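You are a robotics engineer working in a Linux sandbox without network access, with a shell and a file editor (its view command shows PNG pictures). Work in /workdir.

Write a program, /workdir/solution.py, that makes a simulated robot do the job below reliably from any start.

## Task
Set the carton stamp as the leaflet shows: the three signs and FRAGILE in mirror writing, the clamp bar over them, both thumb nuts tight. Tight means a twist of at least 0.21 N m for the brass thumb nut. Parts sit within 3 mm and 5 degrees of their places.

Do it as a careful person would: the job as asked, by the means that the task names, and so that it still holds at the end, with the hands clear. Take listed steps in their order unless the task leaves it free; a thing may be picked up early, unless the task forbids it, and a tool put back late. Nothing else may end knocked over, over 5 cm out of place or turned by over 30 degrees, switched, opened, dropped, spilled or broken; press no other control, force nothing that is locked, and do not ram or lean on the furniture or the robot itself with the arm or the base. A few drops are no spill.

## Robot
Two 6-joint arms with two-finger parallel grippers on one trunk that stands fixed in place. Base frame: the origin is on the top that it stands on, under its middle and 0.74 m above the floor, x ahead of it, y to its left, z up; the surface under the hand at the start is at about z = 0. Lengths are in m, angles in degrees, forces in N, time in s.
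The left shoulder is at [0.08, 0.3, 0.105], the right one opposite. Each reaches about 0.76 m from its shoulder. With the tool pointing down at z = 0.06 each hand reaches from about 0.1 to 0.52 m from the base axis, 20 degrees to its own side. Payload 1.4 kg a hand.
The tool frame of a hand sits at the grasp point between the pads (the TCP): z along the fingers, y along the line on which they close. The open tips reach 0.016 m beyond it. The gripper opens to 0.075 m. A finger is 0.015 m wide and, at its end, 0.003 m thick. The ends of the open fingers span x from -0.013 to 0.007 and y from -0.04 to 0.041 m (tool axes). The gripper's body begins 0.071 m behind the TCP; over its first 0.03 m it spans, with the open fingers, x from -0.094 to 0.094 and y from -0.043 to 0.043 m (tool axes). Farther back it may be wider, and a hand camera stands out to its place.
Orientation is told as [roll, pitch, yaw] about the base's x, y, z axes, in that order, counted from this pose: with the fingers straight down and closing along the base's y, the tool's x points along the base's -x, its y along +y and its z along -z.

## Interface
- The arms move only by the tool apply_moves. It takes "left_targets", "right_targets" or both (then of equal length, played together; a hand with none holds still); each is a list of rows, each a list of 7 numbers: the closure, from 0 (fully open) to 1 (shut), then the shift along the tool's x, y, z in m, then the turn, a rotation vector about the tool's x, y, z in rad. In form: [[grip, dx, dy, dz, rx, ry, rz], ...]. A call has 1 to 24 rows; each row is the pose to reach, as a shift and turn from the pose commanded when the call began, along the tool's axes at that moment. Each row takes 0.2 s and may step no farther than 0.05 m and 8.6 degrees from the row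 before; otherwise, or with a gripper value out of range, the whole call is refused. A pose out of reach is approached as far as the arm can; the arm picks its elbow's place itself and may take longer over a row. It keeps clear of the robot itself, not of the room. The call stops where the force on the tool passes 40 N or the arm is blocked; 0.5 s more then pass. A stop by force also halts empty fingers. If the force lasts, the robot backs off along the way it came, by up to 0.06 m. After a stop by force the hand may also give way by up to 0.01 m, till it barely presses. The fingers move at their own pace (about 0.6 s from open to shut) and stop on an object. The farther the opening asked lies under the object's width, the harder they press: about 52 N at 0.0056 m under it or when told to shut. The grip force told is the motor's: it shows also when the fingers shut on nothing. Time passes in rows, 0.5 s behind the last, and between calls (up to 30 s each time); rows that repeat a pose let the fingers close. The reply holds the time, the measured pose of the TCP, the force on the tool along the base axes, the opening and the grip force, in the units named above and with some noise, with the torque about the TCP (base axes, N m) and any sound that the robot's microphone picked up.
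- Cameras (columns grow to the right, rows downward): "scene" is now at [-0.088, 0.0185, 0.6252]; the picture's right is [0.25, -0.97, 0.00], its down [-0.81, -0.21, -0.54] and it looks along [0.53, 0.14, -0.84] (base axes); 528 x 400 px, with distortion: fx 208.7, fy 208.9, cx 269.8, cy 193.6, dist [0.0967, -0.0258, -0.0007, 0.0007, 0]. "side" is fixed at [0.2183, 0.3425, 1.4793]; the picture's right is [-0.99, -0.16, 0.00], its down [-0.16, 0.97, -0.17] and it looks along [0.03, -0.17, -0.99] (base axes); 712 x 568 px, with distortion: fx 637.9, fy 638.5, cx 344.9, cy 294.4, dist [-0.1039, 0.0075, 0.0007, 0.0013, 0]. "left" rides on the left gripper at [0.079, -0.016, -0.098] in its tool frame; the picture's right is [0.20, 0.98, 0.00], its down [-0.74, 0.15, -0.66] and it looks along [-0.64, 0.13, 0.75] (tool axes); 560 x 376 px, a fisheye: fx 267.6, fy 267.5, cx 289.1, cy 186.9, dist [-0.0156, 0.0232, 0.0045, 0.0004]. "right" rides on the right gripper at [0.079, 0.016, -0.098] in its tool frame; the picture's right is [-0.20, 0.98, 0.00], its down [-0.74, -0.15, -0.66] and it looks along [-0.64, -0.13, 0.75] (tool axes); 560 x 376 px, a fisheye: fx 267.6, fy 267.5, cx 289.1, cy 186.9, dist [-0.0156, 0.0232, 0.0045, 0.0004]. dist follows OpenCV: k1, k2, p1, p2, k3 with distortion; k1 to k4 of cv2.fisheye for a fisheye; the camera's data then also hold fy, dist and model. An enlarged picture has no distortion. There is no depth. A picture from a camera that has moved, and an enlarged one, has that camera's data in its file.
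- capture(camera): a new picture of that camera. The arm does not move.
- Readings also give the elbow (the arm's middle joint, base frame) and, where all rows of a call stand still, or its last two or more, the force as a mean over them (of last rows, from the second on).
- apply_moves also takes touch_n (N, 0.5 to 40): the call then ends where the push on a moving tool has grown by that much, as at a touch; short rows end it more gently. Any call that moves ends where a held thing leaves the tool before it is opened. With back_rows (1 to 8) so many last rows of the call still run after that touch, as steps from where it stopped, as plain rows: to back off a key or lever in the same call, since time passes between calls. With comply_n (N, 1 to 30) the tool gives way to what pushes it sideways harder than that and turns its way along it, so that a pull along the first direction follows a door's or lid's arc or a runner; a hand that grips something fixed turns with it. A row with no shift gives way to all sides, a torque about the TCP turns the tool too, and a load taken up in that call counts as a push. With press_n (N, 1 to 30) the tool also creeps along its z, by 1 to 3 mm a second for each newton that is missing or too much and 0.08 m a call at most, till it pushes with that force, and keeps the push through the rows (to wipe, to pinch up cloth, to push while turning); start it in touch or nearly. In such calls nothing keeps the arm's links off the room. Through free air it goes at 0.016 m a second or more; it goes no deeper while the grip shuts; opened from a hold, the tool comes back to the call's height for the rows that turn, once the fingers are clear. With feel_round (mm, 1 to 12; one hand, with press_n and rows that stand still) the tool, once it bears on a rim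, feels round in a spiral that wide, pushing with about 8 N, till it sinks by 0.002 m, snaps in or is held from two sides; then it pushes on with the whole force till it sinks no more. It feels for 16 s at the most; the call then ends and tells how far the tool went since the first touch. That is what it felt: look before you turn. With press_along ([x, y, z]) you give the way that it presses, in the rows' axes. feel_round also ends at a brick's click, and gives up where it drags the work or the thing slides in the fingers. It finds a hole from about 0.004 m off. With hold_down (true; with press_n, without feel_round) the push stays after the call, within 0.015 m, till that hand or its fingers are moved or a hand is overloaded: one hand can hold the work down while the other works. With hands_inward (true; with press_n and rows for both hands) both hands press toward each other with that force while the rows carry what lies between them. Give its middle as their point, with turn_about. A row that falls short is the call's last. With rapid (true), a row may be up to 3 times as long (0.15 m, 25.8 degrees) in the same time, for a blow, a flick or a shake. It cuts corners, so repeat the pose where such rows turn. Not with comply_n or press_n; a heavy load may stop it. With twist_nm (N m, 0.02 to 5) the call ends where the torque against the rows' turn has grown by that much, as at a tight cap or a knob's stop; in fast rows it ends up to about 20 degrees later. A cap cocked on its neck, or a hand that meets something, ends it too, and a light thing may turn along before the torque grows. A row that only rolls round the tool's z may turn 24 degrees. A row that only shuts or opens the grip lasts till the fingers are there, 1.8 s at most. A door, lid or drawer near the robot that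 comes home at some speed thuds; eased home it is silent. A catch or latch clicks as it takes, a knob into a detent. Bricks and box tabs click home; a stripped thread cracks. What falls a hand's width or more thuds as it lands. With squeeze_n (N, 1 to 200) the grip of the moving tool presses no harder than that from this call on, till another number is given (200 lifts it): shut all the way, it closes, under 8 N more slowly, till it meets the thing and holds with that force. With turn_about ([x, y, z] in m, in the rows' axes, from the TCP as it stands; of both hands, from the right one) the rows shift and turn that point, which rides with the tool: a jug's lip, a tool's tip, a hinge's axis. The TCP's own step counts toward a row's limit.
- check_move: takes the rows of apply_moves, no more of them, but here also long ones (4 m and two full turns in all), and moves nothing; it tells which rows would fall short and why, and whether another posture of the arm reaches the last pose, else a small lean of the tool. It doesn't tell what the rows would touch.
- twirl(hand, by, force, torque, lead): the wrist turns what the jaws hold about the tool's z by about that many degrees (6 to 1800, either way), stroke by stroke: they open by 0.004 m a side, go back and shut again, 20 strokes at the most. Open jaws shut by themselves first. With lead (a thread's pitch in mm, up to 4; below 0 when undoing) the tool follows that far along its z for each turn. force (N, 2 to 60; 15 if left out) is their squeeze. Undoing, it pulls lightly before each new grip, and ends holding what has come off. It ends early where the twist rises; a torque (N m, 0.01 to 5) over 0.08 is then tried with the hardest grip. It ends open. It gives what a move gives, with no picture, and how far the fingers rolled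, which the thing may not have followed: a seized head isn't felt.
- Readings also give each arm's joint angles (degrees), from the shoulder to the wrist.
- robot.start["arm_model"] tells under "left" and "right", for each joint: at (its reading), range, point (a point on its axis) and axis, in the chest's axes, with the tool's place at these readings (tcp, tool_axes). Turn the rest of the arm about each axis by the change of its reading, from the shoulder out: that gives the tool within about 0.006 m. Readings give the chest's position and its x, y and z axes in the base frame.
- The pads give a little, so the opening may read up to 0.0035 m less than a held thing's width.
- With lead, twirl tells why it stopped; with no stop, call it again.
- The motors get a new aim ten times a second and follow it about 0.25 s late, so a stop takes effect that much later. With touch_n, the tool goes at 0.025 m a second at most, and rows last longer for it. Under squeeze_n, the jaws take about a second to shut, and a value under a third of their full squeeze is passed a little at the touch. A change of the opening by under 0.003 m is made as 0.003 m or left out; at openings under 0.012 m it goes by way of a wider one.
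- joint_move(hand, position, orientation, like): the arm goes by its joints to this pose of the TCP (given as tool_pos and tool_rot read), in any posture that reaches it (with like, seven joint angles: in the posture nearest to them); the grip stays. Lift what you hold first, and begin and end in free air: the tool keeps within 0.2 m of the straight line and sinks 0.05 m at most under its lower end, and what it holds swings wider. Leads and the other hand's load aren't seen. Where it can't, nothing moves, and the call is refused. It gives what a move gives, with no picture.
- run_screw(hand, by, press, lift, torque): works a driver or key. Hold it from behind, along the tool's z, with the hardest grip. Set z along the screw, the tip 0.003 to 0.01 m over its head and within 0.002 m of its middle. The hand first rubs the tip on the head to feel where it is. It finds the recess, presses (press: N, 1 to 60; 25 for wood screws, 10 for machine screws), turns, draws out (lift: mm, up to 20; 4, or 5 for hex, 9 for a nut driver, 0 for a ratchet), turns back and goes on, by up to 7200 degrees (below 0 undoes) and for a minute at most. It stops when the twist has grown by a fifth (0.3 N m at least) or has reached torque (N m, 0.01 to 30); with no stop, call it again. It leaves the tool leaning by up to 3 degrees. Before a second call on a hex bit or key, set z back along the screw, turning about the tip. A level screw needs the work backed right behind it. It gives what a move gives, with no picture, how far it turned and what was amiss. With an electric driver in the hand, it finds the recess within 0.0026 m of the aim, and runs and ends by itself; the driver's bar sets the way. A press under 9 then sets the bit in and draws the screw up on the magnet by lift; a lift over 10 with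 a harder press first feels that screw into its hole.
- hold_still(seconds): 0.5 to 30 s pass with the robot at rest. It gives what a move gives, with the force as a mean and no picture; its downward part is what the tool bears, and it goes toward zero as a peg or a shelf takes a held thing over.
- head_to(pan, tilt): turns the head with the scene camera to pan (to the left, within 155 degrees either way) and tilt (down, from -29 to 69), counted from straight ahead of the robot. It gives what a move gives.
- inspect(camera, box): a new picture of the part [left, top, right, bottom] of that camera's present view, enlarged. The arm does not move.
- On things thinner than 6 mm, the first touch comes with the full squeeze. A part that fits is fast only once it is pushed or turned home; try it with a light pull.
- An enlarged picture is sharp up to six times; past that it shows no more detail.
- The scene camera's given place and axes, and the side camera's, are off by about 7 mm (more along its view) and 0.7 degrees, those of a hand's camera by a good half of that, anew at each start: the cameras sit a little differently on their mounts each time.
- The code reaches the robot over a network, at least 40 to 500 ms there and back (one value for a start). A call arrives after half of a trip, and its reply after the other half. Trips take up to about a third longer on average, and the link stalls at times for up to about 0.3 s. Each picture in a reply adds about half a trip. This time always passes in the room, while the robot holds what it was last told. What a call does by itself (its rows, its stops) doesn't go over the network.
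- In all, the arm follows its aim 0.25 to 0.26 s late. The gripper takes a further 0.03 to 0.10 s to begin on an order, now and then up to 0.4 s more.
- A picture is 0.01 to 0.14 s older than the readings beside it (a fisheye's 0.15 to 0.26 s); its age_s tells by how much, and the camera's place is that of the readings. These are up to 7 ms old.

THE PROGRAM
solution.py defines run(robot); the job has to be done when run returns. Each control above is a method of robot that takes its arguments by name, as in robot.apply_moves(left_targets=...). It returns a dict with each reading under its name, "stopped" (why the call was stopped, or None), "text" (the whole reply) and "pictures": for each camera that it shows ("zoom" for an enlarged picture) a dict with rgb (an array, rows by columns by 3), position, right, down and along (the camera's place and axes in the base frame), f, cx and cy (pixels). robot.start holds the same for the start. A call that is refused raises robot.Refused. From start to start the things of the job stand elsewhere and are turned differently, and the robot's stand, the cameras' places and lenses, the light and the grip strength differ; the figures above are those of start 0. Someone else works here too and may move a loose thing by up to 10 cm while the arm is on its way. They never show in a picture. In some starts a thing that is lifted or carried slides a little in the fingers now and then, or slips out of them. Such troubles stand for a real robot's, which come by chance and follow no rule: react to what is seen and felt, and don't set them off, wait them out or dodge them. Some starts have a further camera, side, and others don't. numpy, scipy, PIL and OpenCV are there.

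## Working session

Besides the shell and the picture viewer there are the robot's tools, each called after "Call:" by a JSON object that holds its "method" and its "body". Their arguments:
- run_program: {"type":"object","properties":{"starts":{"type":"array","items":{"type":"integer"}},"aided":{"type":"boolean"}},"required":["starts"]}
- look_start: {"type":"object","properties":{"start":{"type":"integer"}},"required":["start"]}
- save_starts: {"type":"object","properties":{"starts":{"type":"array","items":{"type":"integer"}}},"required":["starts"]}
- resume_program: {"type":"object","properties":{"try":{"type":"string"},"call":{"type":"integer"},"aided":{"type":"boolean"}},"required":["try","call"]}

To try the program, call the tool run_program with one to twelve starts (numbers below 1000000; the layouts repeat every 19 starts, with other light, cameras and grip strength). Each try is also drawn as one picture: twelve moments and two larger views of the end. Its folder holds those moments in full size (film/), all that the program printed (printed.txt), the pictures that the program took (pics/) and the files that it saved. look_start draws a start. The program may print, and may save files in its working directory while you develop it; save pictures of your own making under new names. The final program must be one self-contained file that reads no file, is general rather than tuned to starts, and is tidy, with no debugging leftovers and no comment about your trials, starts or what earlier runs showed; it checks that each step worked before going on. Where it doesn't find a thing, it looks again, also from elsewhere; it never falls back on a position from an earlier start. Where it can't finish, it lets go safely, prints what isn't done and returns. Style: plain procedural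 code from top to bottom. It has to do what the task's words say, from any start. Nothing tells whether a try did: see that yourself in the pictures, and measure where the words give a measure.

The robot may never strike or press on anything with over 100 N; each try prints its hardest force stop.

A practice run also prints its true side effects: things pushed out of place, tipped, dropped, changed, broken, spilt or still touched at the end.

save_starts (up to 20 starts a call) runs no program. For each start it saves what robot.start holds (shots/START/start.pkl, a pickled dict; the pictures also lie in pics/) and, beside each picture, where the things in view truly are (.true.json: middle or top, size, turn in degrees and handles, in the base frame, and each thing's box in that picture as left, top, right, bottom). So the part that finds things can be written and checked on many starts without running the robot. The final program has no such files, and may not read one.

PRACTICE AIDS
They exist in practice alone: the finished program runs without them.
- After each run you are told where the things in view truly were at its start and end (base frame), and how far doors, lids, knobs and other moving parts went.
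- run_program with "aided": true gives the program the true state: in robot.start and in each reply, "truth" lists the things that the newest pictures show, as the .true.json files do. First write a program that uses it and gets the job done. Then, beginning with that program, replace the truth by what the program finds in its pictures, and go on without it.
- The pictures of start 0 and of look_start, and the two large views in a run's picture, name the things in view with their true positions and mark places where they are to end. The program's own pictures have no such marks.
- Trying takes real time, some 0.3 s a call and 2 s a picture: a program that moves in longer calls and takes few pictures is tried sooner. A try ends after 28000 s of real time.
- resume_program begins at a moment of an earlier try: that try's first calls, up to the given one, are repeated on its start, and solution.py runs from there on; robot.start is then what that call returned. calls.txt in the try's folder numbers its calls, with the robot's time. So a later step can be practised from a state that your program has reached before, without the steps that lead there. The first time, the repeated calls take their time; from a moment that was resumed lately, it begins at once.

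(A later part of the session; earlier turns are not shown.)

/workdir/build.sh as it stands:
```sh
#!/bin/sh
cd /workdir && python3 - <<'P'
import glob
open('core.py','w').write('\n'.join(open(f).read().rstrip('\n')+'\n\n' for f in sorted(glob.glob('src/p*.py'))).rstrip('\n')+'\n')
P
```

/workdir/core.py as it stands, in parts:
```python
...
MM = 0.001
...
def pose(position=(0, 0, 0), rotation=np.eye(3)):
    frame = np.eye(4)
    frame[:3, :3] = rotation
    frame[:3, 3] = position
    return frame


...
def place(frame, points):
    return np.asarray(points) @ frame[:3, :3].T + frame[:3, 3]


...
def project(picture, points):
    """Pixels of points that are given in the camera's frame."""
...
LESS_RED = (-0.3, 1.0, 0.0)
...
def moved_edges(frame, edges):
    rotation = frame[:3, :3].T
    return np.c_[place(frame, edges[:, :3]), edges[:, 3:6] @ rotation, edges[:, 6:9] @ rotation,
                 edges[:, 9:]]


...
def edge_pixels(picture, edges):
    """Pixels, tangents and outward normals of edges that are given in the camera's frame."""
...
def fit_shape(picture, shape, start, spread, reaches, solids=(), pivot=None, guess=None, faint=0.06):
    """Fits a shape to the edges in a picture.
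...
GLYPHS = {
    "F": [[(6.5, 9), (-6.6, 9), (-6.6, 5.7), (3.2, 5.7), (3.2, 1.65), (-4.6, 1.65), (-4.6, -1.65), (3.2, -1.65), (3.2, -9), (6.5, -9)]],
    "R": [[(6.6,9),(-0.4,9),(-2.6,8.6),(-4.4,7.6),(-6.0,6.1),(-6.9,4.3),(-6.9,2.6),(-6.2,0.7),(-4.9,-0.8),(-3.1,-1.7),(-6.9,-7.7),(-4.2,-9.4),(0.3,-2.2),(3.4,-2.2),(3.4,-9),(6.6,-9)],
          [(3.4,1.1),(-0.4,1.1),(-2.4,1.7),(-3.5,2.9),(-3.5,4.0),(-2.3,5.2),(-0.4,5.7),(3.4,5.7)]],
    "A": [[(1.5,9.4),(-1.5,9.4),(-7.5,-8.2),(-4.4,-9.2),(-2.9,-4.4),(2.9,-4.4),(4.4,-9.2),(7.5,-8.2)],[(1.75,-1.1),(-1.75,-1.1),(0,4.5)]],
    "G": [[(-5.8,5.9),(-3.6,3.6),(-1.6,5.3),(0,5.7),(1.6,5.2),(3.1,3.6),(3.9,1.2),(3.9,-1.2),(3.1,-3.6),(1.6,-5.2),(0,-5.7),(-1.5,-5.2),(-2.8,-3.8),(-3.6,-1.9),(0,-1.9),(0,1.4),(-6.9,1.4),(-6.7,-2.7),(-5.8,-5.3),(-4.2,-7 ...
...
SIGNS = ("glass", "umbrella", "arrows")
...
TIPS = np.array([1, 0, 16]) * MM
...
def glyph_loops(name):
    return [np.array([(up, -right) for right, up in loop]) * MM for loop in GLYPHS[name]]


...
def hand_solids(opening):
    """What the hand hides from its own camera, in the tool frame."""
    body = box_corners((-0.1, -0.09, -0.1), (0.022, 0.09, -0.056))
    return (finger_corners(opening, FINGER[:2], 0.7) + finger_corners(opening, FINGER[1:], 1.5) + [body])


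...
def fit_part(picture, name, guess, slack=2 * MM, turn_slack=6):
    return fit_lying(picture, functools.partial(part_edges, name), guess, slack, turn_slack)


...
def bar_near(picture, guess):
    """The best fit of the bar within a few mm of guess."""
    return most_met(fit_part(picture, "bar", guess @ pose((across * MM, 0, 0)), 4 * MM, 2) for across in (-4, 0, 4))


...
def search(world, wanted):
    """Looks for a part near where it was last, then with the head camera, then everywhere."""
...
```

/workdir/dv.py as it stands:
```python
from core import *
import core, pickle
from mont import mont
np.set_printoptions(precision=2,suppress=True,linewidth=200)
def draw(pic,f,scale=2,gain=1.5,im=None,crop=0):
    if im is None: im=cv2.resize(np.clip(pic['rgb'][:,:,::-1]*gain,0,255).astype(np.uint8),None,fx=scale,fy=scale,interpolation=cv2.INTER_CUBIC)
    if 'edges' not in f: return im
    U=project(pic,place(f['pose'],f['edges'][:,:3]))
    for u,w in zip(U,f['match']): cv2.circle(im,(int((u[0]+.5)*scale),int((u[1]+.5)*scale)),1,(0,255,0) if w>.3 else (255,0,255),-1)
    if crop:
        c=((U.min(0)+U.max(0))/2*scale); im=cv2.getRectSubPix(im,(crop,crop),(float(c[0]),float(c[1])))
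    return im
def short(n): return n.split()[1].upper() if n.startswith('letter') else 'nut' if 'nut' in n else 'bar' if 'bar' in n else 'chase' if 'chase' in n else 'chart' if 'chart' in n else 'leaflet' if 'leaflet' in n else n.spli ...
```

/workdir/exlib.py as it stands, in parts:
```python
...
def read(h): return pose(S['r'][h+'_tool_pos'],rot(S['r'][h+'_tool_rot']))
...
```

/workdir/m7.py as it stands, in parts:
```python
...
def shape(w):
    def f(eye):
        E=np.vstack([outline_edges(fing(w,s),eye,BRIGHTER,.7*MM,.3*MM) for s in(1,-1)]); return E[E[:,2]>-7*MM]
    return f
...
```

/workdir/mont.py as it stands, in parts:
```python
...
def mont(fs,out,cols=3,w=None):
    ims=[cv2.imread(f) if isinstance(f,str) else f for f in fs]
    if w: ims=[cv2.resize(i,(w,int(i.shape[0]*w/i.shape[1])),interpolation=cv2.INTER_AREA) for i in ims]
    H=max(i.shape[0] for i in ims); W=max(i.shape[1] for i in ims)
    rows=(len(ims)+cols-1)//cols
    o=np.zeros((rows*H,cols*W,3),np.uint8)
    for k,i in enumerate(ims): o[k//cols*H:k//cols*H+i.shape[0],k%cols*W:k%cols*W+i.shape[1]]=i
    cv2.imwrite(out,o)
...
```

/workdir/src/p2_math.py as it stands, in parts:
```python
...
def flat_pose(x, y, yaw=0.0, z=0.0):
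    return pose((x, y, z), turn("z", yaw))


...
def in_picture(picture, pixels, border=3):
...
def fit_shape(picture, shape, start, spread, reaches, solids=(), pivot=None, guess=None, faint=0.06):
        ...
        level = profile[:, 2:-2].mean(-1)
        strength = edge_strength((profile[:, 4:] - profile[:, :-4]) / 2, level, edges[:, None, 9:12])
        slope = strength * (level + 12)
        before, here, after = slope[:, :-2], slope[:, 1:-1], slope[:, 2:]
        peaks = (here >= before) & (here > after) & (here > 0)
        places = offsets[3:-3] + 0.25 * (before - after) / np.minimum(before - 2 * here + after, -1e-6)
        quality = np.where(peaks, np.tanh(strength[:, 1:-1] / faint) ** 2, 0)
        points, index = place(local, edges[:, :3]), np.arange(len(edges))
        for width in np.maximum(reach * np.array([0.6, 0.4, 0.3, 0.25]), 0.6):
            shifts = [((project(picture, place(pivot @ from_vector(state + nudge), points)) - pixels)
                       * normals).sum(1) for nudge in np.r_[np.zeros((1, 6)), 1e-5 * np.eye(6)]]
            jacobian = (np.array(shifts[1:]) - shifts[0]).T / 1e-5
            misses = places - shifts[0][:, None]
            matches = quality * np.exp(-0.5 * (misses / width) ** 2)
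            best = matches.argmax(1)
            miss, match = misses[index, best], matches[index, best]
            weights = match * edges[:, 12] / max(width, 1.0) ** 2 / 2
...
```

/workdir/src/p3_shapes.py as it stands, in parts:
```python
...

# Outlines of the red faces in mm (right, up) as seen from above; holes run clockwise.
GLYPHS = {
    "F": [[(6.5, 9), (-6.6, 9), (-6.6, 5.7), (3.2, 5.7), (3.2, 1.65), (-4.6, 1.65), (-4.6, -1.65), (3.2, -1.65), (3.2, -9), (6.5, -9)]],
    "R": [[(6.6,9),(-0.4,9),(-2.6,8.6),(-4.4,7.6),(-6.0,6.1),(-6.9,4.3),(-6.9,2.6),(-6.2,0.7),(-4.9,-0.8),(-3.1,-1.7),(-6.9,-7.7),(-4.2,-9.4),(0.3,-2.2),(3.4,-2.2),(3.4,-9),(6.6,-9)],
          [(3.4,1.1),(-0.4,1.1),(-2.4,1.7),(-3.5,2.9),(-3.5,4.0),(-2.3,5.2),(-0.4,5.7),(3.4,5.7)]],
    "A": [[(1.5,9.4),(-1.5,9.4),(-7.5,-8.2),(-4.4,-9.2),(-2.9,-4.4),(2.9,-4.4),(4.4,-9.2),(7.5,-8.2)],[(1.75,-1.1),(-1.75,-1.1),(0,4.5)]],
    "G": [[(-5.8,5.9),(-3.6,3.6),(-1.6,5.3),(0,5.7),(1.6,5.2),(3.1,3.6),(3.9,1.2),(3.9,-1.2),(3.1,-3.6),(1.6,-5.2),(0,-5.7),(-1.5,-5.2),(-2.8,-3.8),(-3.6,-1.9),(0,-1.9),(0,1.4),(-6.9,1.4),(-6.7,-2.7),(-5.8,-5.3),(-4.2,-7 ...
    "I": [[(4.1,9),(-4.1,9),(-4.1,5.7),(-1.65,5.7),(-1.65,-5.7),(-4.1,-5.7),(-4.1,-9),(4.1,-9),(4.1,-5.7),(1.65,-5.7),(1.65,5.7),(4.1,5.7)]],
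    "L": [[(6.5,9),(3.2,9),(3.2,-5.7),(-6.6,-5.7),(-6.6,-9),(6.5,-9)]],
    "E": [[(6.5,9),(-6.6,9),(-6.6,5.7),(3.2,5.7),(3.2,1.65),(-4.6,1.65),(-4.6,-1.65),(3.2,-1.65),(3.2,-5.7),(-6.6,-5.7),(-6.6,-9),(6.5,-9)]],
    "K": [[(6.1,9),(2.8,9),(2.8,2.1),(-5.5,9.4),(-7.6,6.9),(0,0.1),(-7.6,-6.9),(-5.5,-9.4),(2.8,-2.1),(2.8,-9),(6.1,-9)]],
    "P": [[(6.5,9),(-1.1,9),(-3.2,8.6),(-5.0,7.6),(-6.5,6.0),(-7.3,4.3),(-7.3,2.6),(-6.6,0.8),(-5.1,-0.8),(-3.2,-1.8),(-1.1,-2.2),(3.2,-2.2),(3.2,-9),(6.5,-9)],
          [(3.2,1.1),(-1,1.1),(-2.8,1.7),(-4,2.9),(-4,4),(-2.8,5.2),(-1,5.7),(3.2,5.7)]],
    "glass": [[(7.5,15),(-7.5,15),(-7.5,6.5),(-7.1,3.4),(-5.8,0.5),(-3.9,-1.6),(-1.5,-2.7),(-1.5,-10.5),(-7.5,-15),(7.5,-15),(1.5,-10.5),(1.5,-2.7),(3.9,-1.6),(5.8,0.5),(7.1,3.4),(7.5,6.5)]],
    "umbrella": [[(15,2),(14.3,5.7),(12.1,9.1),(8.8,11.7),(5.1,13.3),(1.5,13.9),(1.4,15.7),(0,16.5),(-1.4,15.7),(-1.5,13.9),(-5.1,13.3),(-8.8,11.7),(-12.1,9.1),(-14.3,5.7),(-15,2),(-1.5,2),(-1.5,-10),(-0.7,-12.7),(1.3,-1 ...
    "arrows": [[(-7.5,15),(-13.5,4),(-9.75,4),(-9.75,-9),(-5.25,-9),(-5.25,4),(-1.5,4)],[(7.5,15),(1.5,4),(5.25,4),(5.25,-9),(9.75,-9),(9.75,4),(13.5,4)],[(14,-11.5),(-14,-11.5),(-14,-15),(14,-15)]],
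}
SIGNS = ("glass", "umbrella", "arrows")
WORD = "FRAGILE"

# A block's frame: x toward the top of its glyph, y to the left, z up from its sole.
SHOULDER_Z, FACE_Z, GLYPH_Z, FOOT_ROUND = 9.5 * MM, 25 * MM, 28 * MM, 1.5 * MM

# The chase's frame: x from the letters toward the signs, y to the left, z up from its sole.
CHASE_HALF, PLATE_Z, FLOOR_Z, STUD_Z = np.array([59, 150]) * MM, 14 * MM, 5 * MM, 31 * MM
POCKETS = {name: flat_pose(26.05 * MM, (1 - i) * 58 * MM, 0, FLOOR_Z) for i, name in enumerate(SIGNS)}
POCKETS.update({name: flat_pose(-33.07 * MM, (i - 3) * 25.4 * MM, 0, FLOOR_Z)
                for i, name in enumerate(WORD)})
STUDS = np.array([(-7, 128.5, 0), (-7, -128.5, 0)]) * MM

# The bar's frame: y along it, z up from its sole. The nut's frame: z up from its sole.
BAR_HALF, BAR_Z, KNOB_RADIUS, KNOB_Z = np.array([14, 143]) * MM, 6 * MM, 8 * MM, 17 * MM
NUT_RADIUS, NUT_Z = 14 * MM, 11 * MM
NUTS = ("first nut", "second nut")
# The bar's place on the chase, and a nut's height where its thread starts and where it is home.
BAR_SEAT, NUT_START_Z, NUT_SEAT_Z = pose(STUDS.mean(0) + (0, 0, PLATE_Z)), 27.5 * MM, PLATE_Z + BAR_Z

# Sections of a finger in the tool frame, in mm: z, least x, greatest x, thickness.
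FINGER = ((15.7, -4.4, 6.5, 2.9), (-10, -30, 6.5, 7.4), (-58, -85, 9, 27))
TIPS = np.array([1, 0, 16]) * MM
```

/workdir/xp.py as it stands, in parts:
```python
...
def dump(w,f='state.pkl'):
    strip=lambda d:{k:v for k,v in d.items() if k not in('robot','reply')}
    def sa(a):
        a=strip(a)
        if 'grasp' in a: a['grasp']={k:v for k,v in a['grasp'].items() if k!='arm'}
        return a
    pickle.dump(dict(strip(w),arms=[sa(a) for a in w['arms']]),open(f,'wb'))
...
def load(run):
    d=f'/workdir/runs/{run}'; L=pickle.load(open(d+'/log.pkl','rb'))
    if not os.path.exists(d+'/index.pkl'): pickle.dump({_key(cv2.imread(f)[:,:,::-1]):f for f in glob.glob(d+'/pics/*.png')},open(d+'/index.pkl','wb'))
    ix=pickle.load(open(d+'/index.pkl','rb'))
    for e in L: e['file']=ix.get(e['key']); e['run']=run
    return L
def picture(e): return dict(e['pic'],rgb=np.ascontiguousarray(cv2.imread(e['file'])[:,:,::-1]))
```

View /workdir/v/a.png

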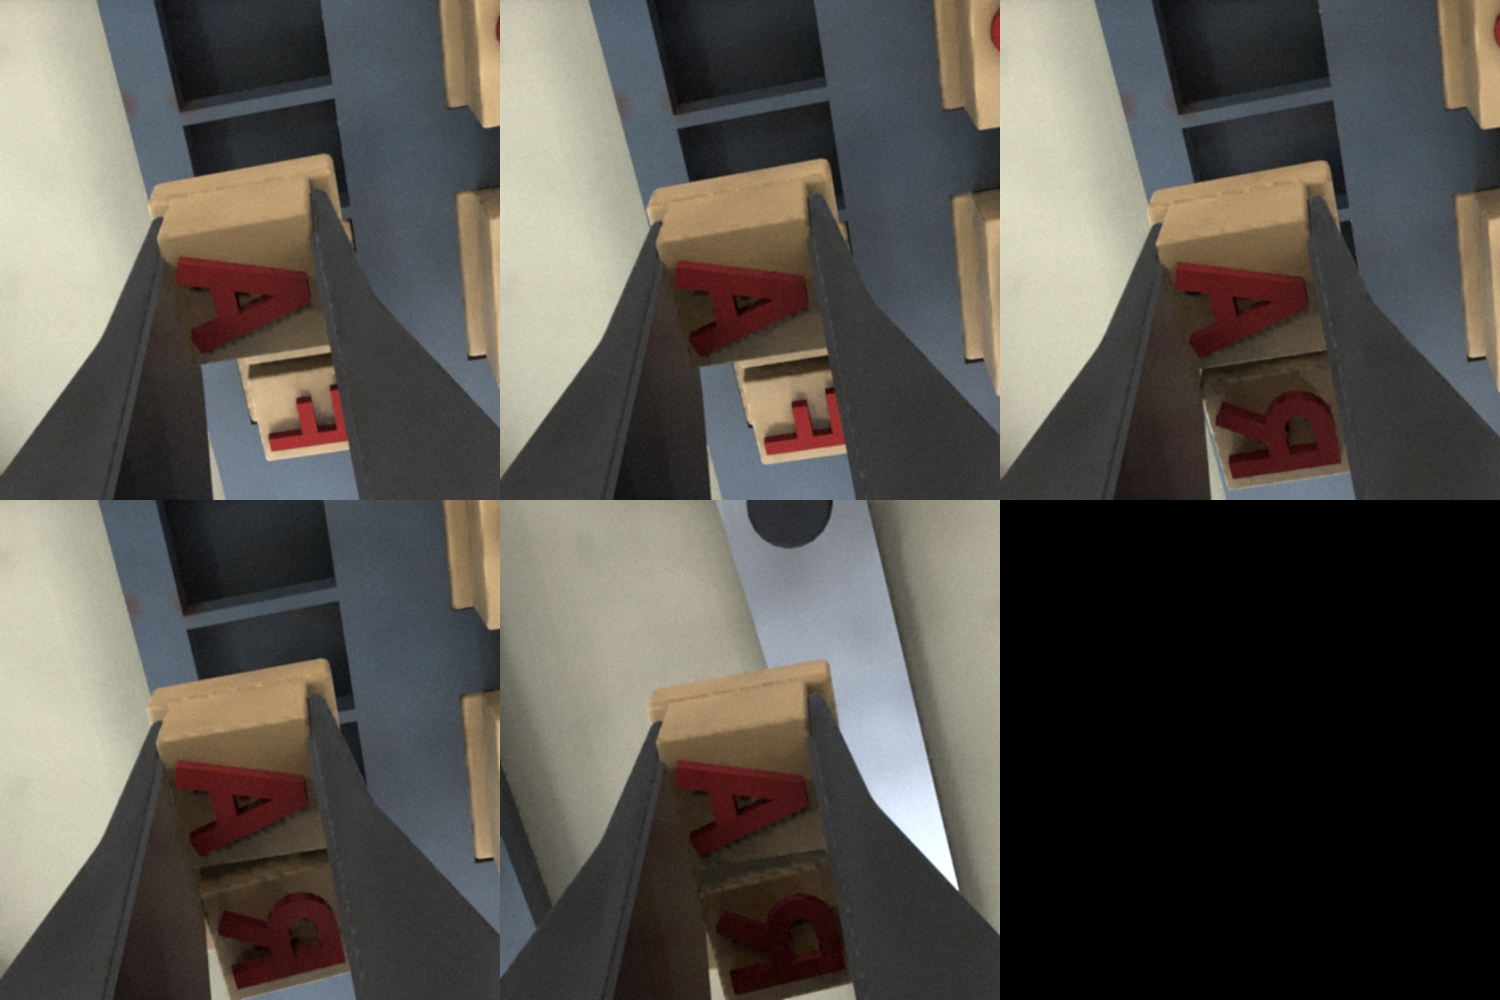

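```bash
cd /workdir
cat > t3.py <<'E'
from xp import *
def held_fit(e):
    p=picture(e); arm=e['arm']; name,held=arm['holds'],arm['held']
    tc=inv(p['in_tool']); covers=[place(tc,c) for c in hand_solids(arm['width'])]
    return p,fit_shape(p,functools.partial(part_edges,name),tc@held,[3*MM,MM,3*MM,2,5,2],[20,12,7,4,2.5,2],covers,pivot=tc@pose(TIPS))
if __name__=='__main__':
    ims=[]
    for run,names in(('022_start1',['glass','R','I']),('022_start4',['umbrella','G','E'])):
        L=load(run)
        for n in names:
            e=[e for e in L if e['by']=='measure_held' and e['arm']['holds']==n][-1]
            p,f=held_fit(e); print(n,round(f['share'],2),p['rgb'].shape,p['f'])
            ims.append(draw(p,f,1.3,110/p['rgb'].mean(),crop=600))
    mont(ims,'v/a.png',3)
E
python3 t3.py
```

```text
glass 0.56 (560, 560, 3) 1005.9
R 0.53 (560, 560, 3) 993.9
I 0.44 (560, 560, 3) 1023.5
umbrella 0.47 (560, 560, 3) 995.6
G 0.53 (560, 560, 3) 985.6
E 0.55 (560, 560, 3) 1037.1
```

View /workdir/v/a.png

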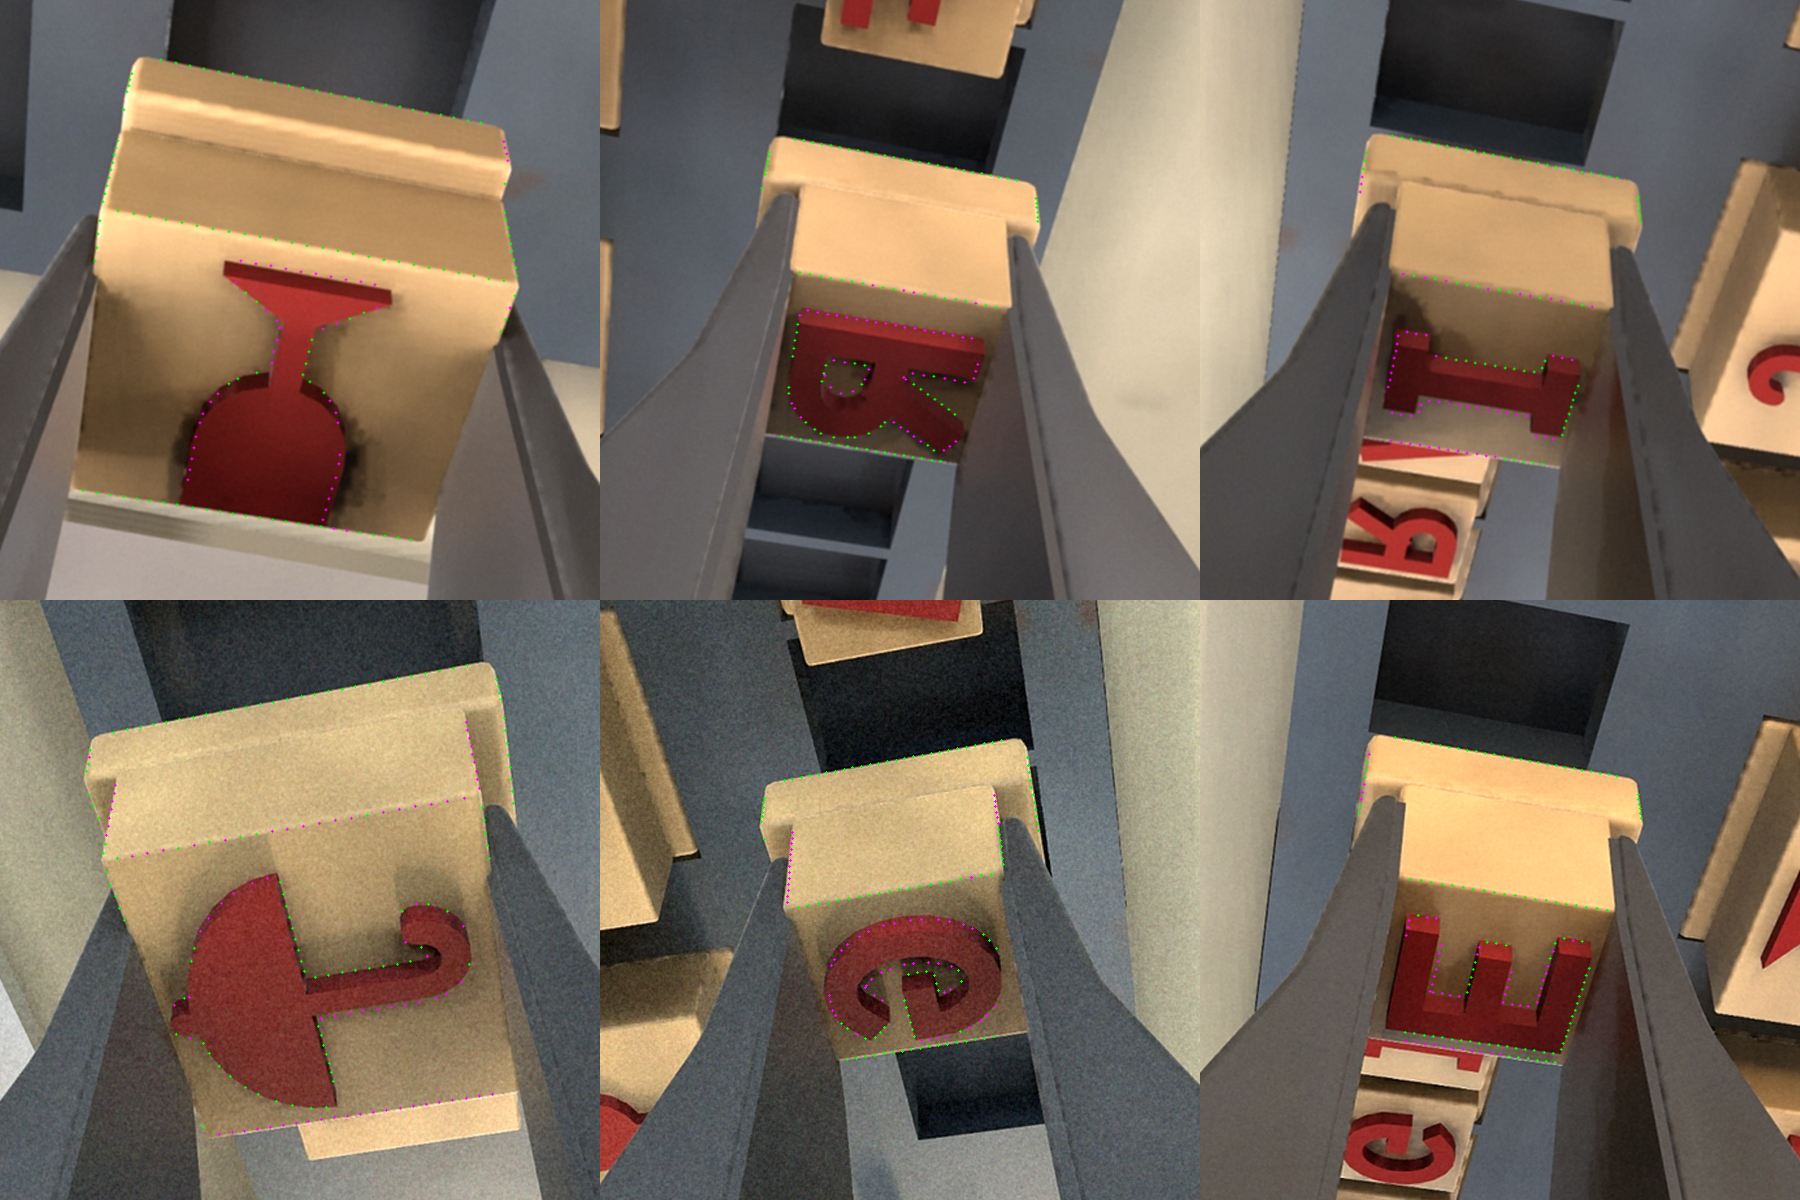

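```bash
cd /workdir && cat > g1.py <<'E'
from t3 import *
import core
views=[]
for run in('022_start1','022_start3','022_start4','022_start5'):
    cnt={}
    for e in load(run):
        if 'zoom' not in e['file']: continue
        if e['by']=='measure_held' and e['arm']['holds'] in GLYPHS:
            n=e['arm']['holds']; k=(n,'h'); cnt[k]=cnt.get(k,0)+1
            if cnt[k]>2: continue
            p,f=held_fit(e); p['covers']=[place(inv(p['in_tool']),c) for c in hand_solids(e['arm']['width'])]; T=f['pose']
        elif e['by']=='look_at_part' and e['name'] in GLYPHS:
            n=e['name']; k=(n,'l'); cnt[k]=cnt.get(k,0)+1
            if cnt[k]>2: continue
            p=picture(e); f=fit_part(p,n,e['parts'][n],3*MM,4); T=inv(p['eye'])@f['pose']
        else: continue
        if f['share']>.28: views.append([n,p,T,k[1]])
print(len(views)); pickle.dump(views,open('v/views.pkl','wb'))
E
python3 g1.py
cat > g2.py <<'E'
from xp import *
views=pickle.load(open('v/views.pkl','rb'))
G=core.GLYPHS
def fit(v,reaches): 
    f=fit_shape(v[1],functools.partial(block_edges,v[0]),v[2],[1*MM]*3+[1]*3,reaches,v[1]['covers']); v[2]=f['pose']; return f
for it in range(6):
    eq={n:[] for n in G}; sh=[]; zs=[]; wood=[]
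    for v in views:
        n,p=v[:2]; f=fit(v,[8,8] if it<3 else [5,5]); sh.append(f['share']); E=f['edges']; S=moved_edges(f['pose'],E)
        px,_,nr=edge_pixels(p,S); k=((project(p,S[:,:3]+1e-3*S[:,6:9])-px)*nr).sum(1)  # px per mm outward
        V_=np.vstack(glyph_loops(n)); nxt=np.concatenate([np.roll(np.arange(len(l)),-1)+o for l,o in zip(G[n],np.r_[0,np.cumsum([len(l) for l in G[n]])])])
        for e,m,w,kk in zip(E,f['miss'],f['match'],k):
            if w<.05 or kk<1.5: continue
            if tuple(e[9:12])!=LESS_RED: wood.append((n in SIGNS,*e[:9],m/kk,w,e[9:12].any())); continue
            d=V_[nxt]-V_; t=np.clip(((e[:2]-V_)*d).sum(1)/(d*d).sum(1),0,1); i=norm(V_+t[:,None]*d-e[:2],axis=1).argmin()
            row=np.zeros((len(V_),2)); row[i]+=(1-t[i])*e[6:8]; row[nxt[i]]+=t[i]*e[6:8]
            eq[n].append((row.ravel(),m/kk,np.sqrt(w),e[2]>0.026))
    for n in G:
        if not eq[n]: continue
        A=np.array([r*w for r,m,w,_ in eq[n]]); b=np.array([m*w for r,m,w,_ in eq[n]]); x=np.linalg.solve(A.T@A+.7*np.eye(A.shape[1]),A.T@b).reshape(-1,2)
        o=0
        for j,l in enumerate(G[n]): G[n][j]=[(a-x[o+i,1],b_+x[o+i,0]) for i,(a,b_) in enumerate(l)]; o+=len(l)
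    al=[q for n in G for q in eq[n]]
    print(it,np.mean(sh).round(3),'top/base miss',[np.average([q[1] for q in al if q[3]==t],weights=[q[2]**2 for q in al if q[3]==t]).round(3) for t in(True,False)])
W=np.array(wood,float)
for sg in(0,1):
  for lab,sel in(('foot bottom',W[:,3]<.002),('foot vert',(W[:,3]<.0095)&(abs(W[:,6])>.9)),('foot top',(W[:,3]>.0075)&(W[:,3]<.01)&(abs(W[:,6])<.1)),('top vert',(W[:,3]>.0105)&(abs(W[:,6])>.9)),('top edge x',(W[:,3]>.024)&(abs(W[:,5])>.9)),('top edge y',(W[:,3]>.024)&(abs(W[:,4])>.9))):
    s=sel&(W[:,0]==sg)&(W[:,12]>0); print(sg,lab,s.sum(),np.average(W[s,10],weights=W[s,11]).round(3) if s.any() else '')
pickle.dump((G,views),open('v/glyphs2.pkl','wb'))
for n in G: print(n,[[(round(a,1),round(b,1)) for a,b in np.array(l).tolist()] for l in G[n]])
E
python3 g2.py
```

```text
92
0 0.655 top/base miss [np.float64(-0.068), np.float64(-0.048)]
1 0.69 top/base miss [np.float64(-0.018), np.float64(0.008)]
2 0.694 top/base miss [np.float64(-0.012), np.float64(0.012)]
3 0.655 top/base miss [np.float64(-0.01), np.float64(0.005)]
4 0.655 top/base miss [np.float64(-0.008), np.float64(0.007)]
5 0.656 top/base miss [np.float64(-0.007), np.float64(0.006)]
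0 foot bottom 1870 -0.014
0 foot vert 559 0.046
0 foot top 611 -0.033
0 top vert 460 0.006
0 top edge x 422 0.018
0 top edge y 690 0.007
1 foot bottom 919 -0.001
1 foot vert 276 0.04
1 foot top 164 -0.031
1 top vert 616 -0.035
1 top edge x 825 0.006
1 top edge y 893 0.005
F [[(6.3, 9.1), (-6.5, 9.1), (-6.5, 5.9), (3.9, 6.0), (3.9, 1.5), (-4.4, 1.5), (-4.4, -1.6), (3.9, -1.6), (4.0, -9.1), (6.3, -9.1)]]
R [[(6.6, 9.1), (-0.5, 9.1), (-2.6, 8.9), (-4.7, 7.9), (-6.2, 6.4), (-6.9, 4.4), (-6.8, 2.5), (-6.2, 0.7), (-4.8, -0.8), (-3.0, -1.8), (-7.1, -7.8), (-4.7, -9.5), (0.3, -2.3), (3.7, -2.2), (3.8, -9.2), (6.6, -9.2)], [(3.7, 1.3), (0.1, 1.1), (-2.6, 1.8), (-4.1, 2.3), (-4.0, 4.3), (-2.6, 5.6), (-0.3, 5.8), (3.8, 5.9)]]
A [[(1.8, 9.1), (-1.5, 9.1), (-7.2, -8.4), (-4.5, -9.2), (-3.0, -4.7), (3.1, -4.8), (4.8, -9.3), (7.5, -8.4)], [(1.9, -1.3), (-1.9, -1.1), (0.1, 4.6)]]
G [[(-5.9, 5.9), (-3.9, 3.7), (-1.8, 5.4), (0.1, 6.0), (1.8, 5.8), (3.4, 4.0), (4.3, 1.2), (4.2, -1.3), (3.4, -3.8), (1.8, -5.5), (0.1, -6.0), (-1.7, -5.4), (-3.1, -4.0), (-4.0, -2.2), (-0.2, -1.9), (-0.2, 1.2), (-6.9, 1.2), (-6.8, -3.1), (-5.8, -5.4), (-4.1, -7.5), (-2.1, -8.6), (0.2, -9.0), (2.2, -8.6), (4.2, -7.5), (6.0, -5.4), (7.1, -2.9), (7.5, -0.0), (7.2, 2.8), (6.1, 5.5), (4.4, 7.6), (2.2, 8.9), (-0.1, 9.3), (-2.0, 8.9), (-3.9, 7.8)]]
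I [[(3.8, 9.2), (-4.2, 9.2), (-4.2, 5.9), (-1.6, 6.0), (-1.6, -5.8), (-4.2, -5.9), (-4.2, -9.2), (3.9, -9.2), (3.8, -5.9), (1.3, -5.9), (1.3, 5.8), (3.8, 5.9)]]
L [[(6.3, 9.2), (3.4, 9.2), (3.4, -5.8), (-6.8, -5.8), (-6.9, -9.1), (6.3, -9.1)]]
E [[(6.5, 9.1), (-6.8, 9.1), (-6.6, 5.9), (3.6, 5.9), (3.5, 1.7), (-4.5, 1.6), (-4.6, -1.6), (3.6, -1.7), (3.6, -6.0), (-6.6, -6.0), (-6.8, -9.2), (6.5, -9.2)]]
K [[(6.1, 9.0), (2.8, 9.0), (2.8, 2.1), (-5.5, 9.4), (-7.6, 6.9), (0.0, 0.1), (-7.6, -6.9), (-5.5, -9.4), (2.8, -2.1), (2.8, -9.0), (6.1, -9.0)]]
P [[(6.5, 9.0), (-1.1, 9.0), (-3.2, 8.6), (-5.0, 7.6), (-6.5, 6.0), (-7.3, 4.3), (-7.3, 2.6), (-6.6, 0.8), (-5.1, -0.8), (-3.2, -1.8), (-1.1, -2.2), (3.2, -2.2), (3.2, -9.0), (6.5, -9.0)], [(3.2, 1.1), (-1.0, 1.1), (-2.8, 1.7), (-4.0, 2.9), (-4.0, 4.0), (-2.8, 5.2), (-1.0, 5.7), (3.2, 5.7)]]
glass [[(8.0, 14.8), (-8.0, 14.8), (-8.0, 6.4), (-7.6, 3.2), (-6.1, 0.3), (-4.0, -1.7), (-1.4, -2.7), (-1.5, -11.2), (-7.6, -14.9), (7.6, -15.0), (1.5, -11.2), (1.5, -2.7), (4.0, -1.7), (6.2, 0.3), (7.6, 3.2), (8.0, 6.3)]]
umbrella [[(15.0, 2.1), (14.2, 5.8), (12.1, 9.0), (8.9, 11.6), (5.0, 13.2), (1.4, 13.8), (1.2, 15.6), (-0.0, 16.4), (-1.1, 15.7), (-1.2, 13.8), (-5.0, 13.2), (-8.9, 11.6), (-12.0, 9.1), (-14.3, 5.8), (-14.9, 2.1), (-1.2, 2.1), (-1.2, -10.2), (-0.8, -12.5), (1.4, -14.4), (3.8, -15.0), (6.2, -14.2), (8.0, -12.3), (8.4, -9.7), (7.2, -8.4), (5.9, -9.3), (5.4, -11.4), (3.9, -12.1), (1.7, -11.5), (1.3, -10.0), (1.3, 2.1)]]
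arrows [[(-7.5, 14.8), (-13.4, 4.1), (-9.7, 4.1), (-9.6, -8.9), (-5.3, -8.9), (-5.3, 4.1), (-1.7, 4.1)], [(7.5, 14.8), (1.6, 4.1), (5.4, 4.1), (5.4, -8.9), (9.7, -8.9), (9.7, 4.1), (13.3, 4.1)], [(14.0, -11.7), (-14.0, -11.7), (-14.0, -14.9), (14.0, -14.9)]]
```

```bash
cd /workdir && cat > t4.py <<'E'
import re,sys,glob,numpy as np
for f in sys.argv[1:]:
    out=[]
    for l in open(f):
        m=re.search(r'held (.+?) ([\d.]+) \[(.*)\]',l)
        if m:
            v=np.array(m[3].split(),float)
            if np.linalg.norm(v[:3])>2 or np.linalg.norm(v[3:])>3 or float(m[2])<.33: out.append(l.strip())
        elif re.search('search|NO PLAN|STOP|SOUND|bar_in|wrench|calibrated|head ',l) or re.search(r'look .* \[ *-?\d\d\.',l): out.append(l.strip()[:120])
    print(f,len(out)); print('\n'.join(out[:32]))
E
python3 t4.py runs/022_start{1,4}/trace.txt; grep -h PLAN runs/022_start4/trace.txt | cut -c1-70
```

```text
runs/022_start1/trace.txt 32
[19 10] head chase 0.9 [332. 237.  -2.] -0.8
[20 10] head bar 0.36 [543.  18.   5.] 11.9
[21 10] head bar 0.37 [549.  -8.   5.] 11.8
[22 10] head bar 0.37 [545.   8.   5.] 11.8
[23 10] head bar 0.36 [555. -37.   5.] 11.8
[24 10] head bar 0.36 [550. -19.   5.] 11.9
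[25 10] head bar 0.34 [537.  36.   7.] 11.8
[41 56] calibrated [0.9 1.  1.1 0.5 1.7 0.6 0.9] [ 0.6 -1.1 -0.1 -0.1 -0.6 -0.7  0.   0.2 -0.1  0.7  0.6 -0.5  0.3  0.  
[58 92] calibrated [0.9 0.7 0.5 0.8 0.7 0.4 0.4] [-0.  -0.7 -0.1 -0.2 -0.8 -0.2 -0.   0.1  0.1 -0.3  0.7 -0.7  0.3  0.2 
[68 115] held glass 0.3 [-0.9  0.6 -0.7 -0.  -0.  -0.7]
[78 131] held glass 0.3 [-1.   0.4 -0.3 -0.3  0.3 -0.9]
[145 266] held F 0.47 [-1.   0.8 -1.8  0.3  0.6  0.2]
[176 321] held A 0.5 [-1.6  0.1  2.4 -0.8  2.3 -0.5]
[178 325] held A 0.56 [ 2.2  0.6 -2.6  0.9 -1.8  0.5]
[211 387] held I 0.49 [-2.4  1.   2.4  0.5  1.9  0.3]
[213 391] held I 0.44 [ 1.3 -0.4 -2.1  0.2 -0.8  0.3]
[222 409] search L None
[232 427] held L 0.37 [-2.3  0.4  1.   0.2  1.6 -0.2]
[257 477] search bar None
[259 481] bar_in 0.12 43
[261 486] bar_in 0.26 76
[263 490] bar_in 0.63 61
[265 494] bar_in 0.25 70
[267 499] bar_in 0.23 92
[269 503] bar_in 0.6 199
[271 508] bar_in 0.33 115
[273 512] bar_in 0.62 254
[275 517] bar_in 0.6 253
[305 571] held first nut 0.82 [ 0.2  0.1  3.7 -0.  -0.1 -0.1]
[401 781]   wrench 12.5 0.53
[427 825] held second nut 0.88 [-0.1  0.   3.2  0.2 -0.1  0. ]
[526 1048]   wrench 11.0 0.52
runs/022_start4/trace.txt 25
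[19 10] head chase 0.85 [321. -45.   5.] 0.1
[20 10] head bar 0.42 [425. -78.   5.] -0.6
[21 10] head bar 0.38 [ 563. -261.   -0.] 10.4
[22 10] head bar 0.38 [ 563. -272.    1.] 10.3
[23 10] head bar 0.4 [ 568. -284.   -2.] 10.4
[24 10] head bar 0.4 [ 571. -304.   -1.] 10.3
[25 10] head bar 0.4 [ 572. -314.   -0.] 10.2
[41 55] calibrated [0.8 1.3 0.7 0.7 0.4 0.4 0.5] [ 0.5  0.8 -0.3  0.4 -0.7 -0.1 -0.1  0.1  0.1  1.   0.4  0.8  0.2  0.  
[59 96] calibrated [0.5 0.6 0.7 0.9 0.5 0.4 0.5] [-0.5  0.5 -0.3 -0.4 -1.2  0.1  0.3  0.4  0.2 -0.3  0.5 -1.1  0.2  0.1 
[59 96] search glass None
[286 510] held G 0.53 [-1.6 -0.1  1.3  0.7  2.1 -0.2]
[319 570] held L 0.42 [ 0.9 -0.1 -1.8 -0.1 -0.5 -0.6]
[322 578] held L 0.62 [-1.1 -0.1  1.7 -0.3  0.8  0.1]
[349 629] search bar None
[352 637] bar_in 0.12 51
[354 641] bar_in 0.23 85
[356 646] bar_in 0.15 44
[358 650] bar_in 0.21 85
[360 654] bar_in 0.15 45
[362 659] bar_in 0.21 80
[364 663] bar_in 0.21 63
[366 668] bar_in 0.78 292
[370 680] bar_in 0.67 280
[497 943]   wrench 18.5 0.44
[624 1215]   wrench 9.5 0.51
[83 146] PLAN glass 145.9 right 0 10.0 [0.35 0.01 0.01]
[91 160] PLAN glass 160.5 right 0 10.0 [0.35 0.01 0.01]
[112 163] PLAN glass 163.3 right 0 24.0 [ 0.19 -0.04  0.  ]
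[126 190] PLAN glass 142.9 left 0 0.0 [0.35 0.01 0.01]
[144 233] PLAN umbrella 199.1 right 90 0.0 [ 0.35 -0.04  0.01]
[162 271] PLAN arrows 271.1 right 0 0.0 [ 0.35 -0.1   0.01]
[176 296] PLAN F 295.6 right 270 20.0 [ 0.43 -0.24  0.  ]
[189 318] PLAN F 317.6 right 90 0.0 [ 0.29 -0.12  0.01]
[204 344] PLAN R 237.9 left 270 10.0 [ 0.29 -0.1   0.01]
[225 387] PLAN A 387.3 left 90 20.0 [ 0.19 -0.04  0.  ]
[239 412] PLAN A 350.6 right 90 0.0 [ 0.29 -0.07  0.01]
[258 450] PLAN G 418.4 left 180 0.0 [0.19 0.08 0.  ]
[274 483] PLAN G 456.5 right 90 0.0 [ 0.29 -0.04  0.01]
[292 519] PLAN I 490.1 left 270 0.0 [ 0.29 -0.02  0.01]
[311 557] PLAN L 556.7 left 270 0.0 [0.29 0.01 0.01]
[331 596] PLAN E 595.9 left 270 0.0 [0.29 0.03 0.01]
[366 668] PLAN bar 525.2 right 0 10.0 [ 0.31 -0.04  0.01]
[385 709] PLAN first nut 709.0 right 0 0.0 [ 0.31 -0.17  0.02]
[501 947] PLAN second nut 946.8 right 0 0.0 [ 0.19 -0.08  0.  ]
[515 973] PLAN second nut 672.6 left 0 0.0 [0.31 0.08 0.02]
```

```bash
cd /workdir && python3 - <<'E'
import re
p='src/p3_shapes.py'; s=open(p).read()
i=s.index('# Outlines of the red'); j=s.index('SIGNS = ')
s=s[:i]+'''# Outlines of the red faces in mm (right, up) as seen from above; holes run clockwise.
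GLYPHS = {
    "F": [[(6.4, 9.15), (-6.6, 9.15), (-6.6, 5.9), (3.6, 5.9), (3.6, 1.6), (-4.5, 1.6), (-4.5, -1.6),
           (3.6, -1.6), (3.6, -9.15), (6.4, -9.15)]],
    "R": [[(6.6, 9.15), (-0.5, 9.15), (-2.6, 8.9), (-4.7, 7.9), (-6.2, 6.4), (-6.9, 4.4), (-6.8, 2.5),
           (-6.2, 0.7), (-4.8, -0.8), (-3, -1.8), (-7.1, -7.8), (-4.7, -9.5), (0.3, -2.2), (3.75, -2.2),
           (3.75, -9.15), (6.6, -9.15)],
          [(3.75, 1.1), (-0.3, 1.1), (-2.6, 1.6), (-4, 2.6), (-4, 4.3), (-2.6, 5.5), (-0.3, 5.9), (3.75, 5.9)]],
    "A": [[(1.65, 9.1), (-1.65, 9.1), (-7.35, -8.4), (-4.65, -9.25), (-3.05, -4.75), (3.05, -4.75),
           (4.65, -9.25), (7.35, -8.4)],
          [(1.9, -1.3), (-1.9, -1.3), (0, 4.6)]],
    "G": [[(-5.9, 5.9), (-3.9, 3.7), (-1.8, 5.4), (0.1, 6), (1.8, 5.6), (3.4, 3.9), (4.3, 1.2), (4.3, -1.3),
           (3.4, -3.8), (1.8, -5.5), (0.1, -6), (-1.7, -5.4), (-3.1, -4), (-4, -2.1), (-0.2, -2), (-0.2, 1.2),
           (-6.9, 1.2), (-6.8, -3.1), (-5.8, -5.4), (-4.1, -7.5), (-2.1, -8.7), (0.1, -9.1), (2.2, -8.7),
           (4.3, -7.5), (6, -5.4), (7.1, -2.9), (7.4, 0), (7.1, 2.8), (6, 5.5), (4.3, 7.6), (2.2, 8.8),
           (0, 9.2), (-2, 8.9), (-3.9, 7.8)]],
    "I": [[(4, 9.15), (-4, 9.15), (-4, 5.9), (-1.45, 5.9), (-1.45, -5.9), (-4, -5.9), (-4, -9.15), (4, -9.15),
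           (4, -5.9), (1.45, -5.9), (1.45, 5.9), (4, 5.9)]],
    "L": [[(6.4, 9.15), (3.55, 9.15), (3.55, -5.9), (-6.7, -5.9), (-6.7, -9.15), (6.4, -9.15)]],
    "E": [[(6.45, 9.15), (-6.7, 9.15), (-6.7, 5.9), (3.6, 5.9), (3.6, 1.6), (-4.5, 1.6), (-4.5, -1.6),
           (3.6, -1.6), (3.6, -5.9), (-6.7, -5.9), (-6.7, -9.15), (6.45, -9.15)]],
    "K": [[(6.1, 9.15), (3.25, 9.15), (3.25, 2.1), (-5.5, 9.4), (-7.6, 6.9), (0.2, 0), (-7.6, -6.9),
           (-5.5, -9.4), (3.25, -2.1), (3.25, -9.15), (6.1, -9.15)]],
    "P": [[(6.5, 9.15), (-1.1, 9.15), (-3.2, 8.8), (-5.2, 7.8), (-6.6, 6.2), (-7.3, 4.3), (-7.3, 2.6),
           (-6.6, 0.8), (-5.1, -0.8), (-3.2, -1.8), (-1.1, -2.2), (3.65, -2.2), (3.65, -9.15), (6.5, -9.15)],
          [(3.65, 1.1), (-1, 1.1), (-3, 1.6), (-4.4, 2.7), (-4.4, 4.2), (-3, 5.4), (-1, 5.9), (3.65, 5.9)]],
    "glass": [[(8, 14.9), (-8, 14.9), (-8, 6.4), (-7.6, 3.2), (-6.15, 0.3), (-4, -1.7), (-1.5, -2.7),
               (-1.5, -11.2), (-7.6, -14.9), (7.6, -14.9), (1.5, -11.2), (1.5, -2.7), (4, -1.7), (6.15, 0.3),
               (7.6, 3.2), (8, 6.4)]],
    "umbrella": [[(15, 2.1), (14.25, 5.8), (12.1, 9), (8.9, 11.6), (5, 13.2), (1.25, 13.8), (1.15, 15.7),
                  (0, 16.4), (-1.15, 15.7), (-1.25, 13.8), (-5, 13.2), (-8.9, 11.6), (-12.1, 9), (-14.25, 5.8),
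                  (-15, 2.1), (-1.25, 2.1), (-1.25, -10.2), (-0.7, -12.5), (1.4, -14.4), (3.8, -15),
                  (6.2, -14.2), (8, -12.3), (8.4, -9.7), (7.2, -8.4), (5.9, -9.3), (5.4, -11.4), (3.8, -12.2),
                  (1.8, -11.5), (1.25, -10), (1.25, 2.1)]],
    "arrows": [[(-7.5, 14.8), (-13.4, 4.1), (-9.7, 4.1), (-9.7, -8.9), (-5.3, -8.9), (-5.3, 4.1), (-1.6, 4.1)],
               [(7.5, 14.8), (1.6, 4.1), (5.3, 4.1), (5.3, -8.9), (9.7, -8.9), (9.7, 4.1), (13.4, 4.1)],
               [(14, -11.7), (-14, -11.7), (-14, -14.9), (14, -14.9)]],
}
'''+s[j:]
open(p,'w').write(s)
p='src/p2_math.py'; s=open(p).read()
s=s.replace('''        for width in np.maximum(reach * np.array([0.6, 0.4, 0.3, 0.25]), 0.6):''','''        finest = max(0.6, 0.17 * MM * picture["f"] / norm(frame[:3, 3]))
        for width in np.maximum(reach * np.array([0.6, 0.4, 0.3, 0.25]), finest):''')
open(p,'w').write(s)
E
./build.sh; cat > t5.py <<'E'
from t3 import *
ims=[]
for run in('022_start1','022_start3','022_start4','022_start5'):
    L=load(run); H=[e for e in L if e['kind']=='head'][:13]
    tr={short(t['name']):t for e in L[:14] for t in e['truth'] or []}; t=tr['bar']; off=L[-1]['chase'][:2,3]-tr['chase']['centre'][:2]
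    g=flat_pose(*(t['centre'][:2]+off),t['yaw']+90)
    best=None
    for e in H[:12]:
        p=picture(e); u=project(p,place(inv(p['eye']),g[:3,3]))
        if in_picture(p,u):
            f=bar_near(p,g); f['pose']=inv(p['eye'])@f['pose']
            if best is None or f['met']>best[1]['met']: best=p,f
    p,f=best; print(run,f['share'],f['met'],p['f']); ims.append(draw(p,f,1,120/p['rgb'].mean()))
    for e in L:
        if e['by']=='look_at_part' and e['name']=='bar':
            p=picture(e); f=bar_near(p,e['lost']['bar'] is not None and g); f['pose']=inv(p['eye'])@f['pose']; print(f['share']); ims.append(draw(p,f,1.5,120/p['rgb'].mean()))
mont(ims,'v/a.png',3,620)
E
python3 t5.py
```

```text
022_start1 0.48249670972000325 171.28633195060115 1078.5
0.6016334947643405Traceback (most recent call last):
  File "/workdir/t5.py", line 5, in <module>
    tr={short(t['name']):t for e in L[:14] for t in e['truth'] or []}; t=tr['bar']; off=L[-1]['chase'][:2,3]-tr['chase']['centre'][:2]
                                                                                                             ~~^^^^^^^^^
KeyError: 'chase'
```

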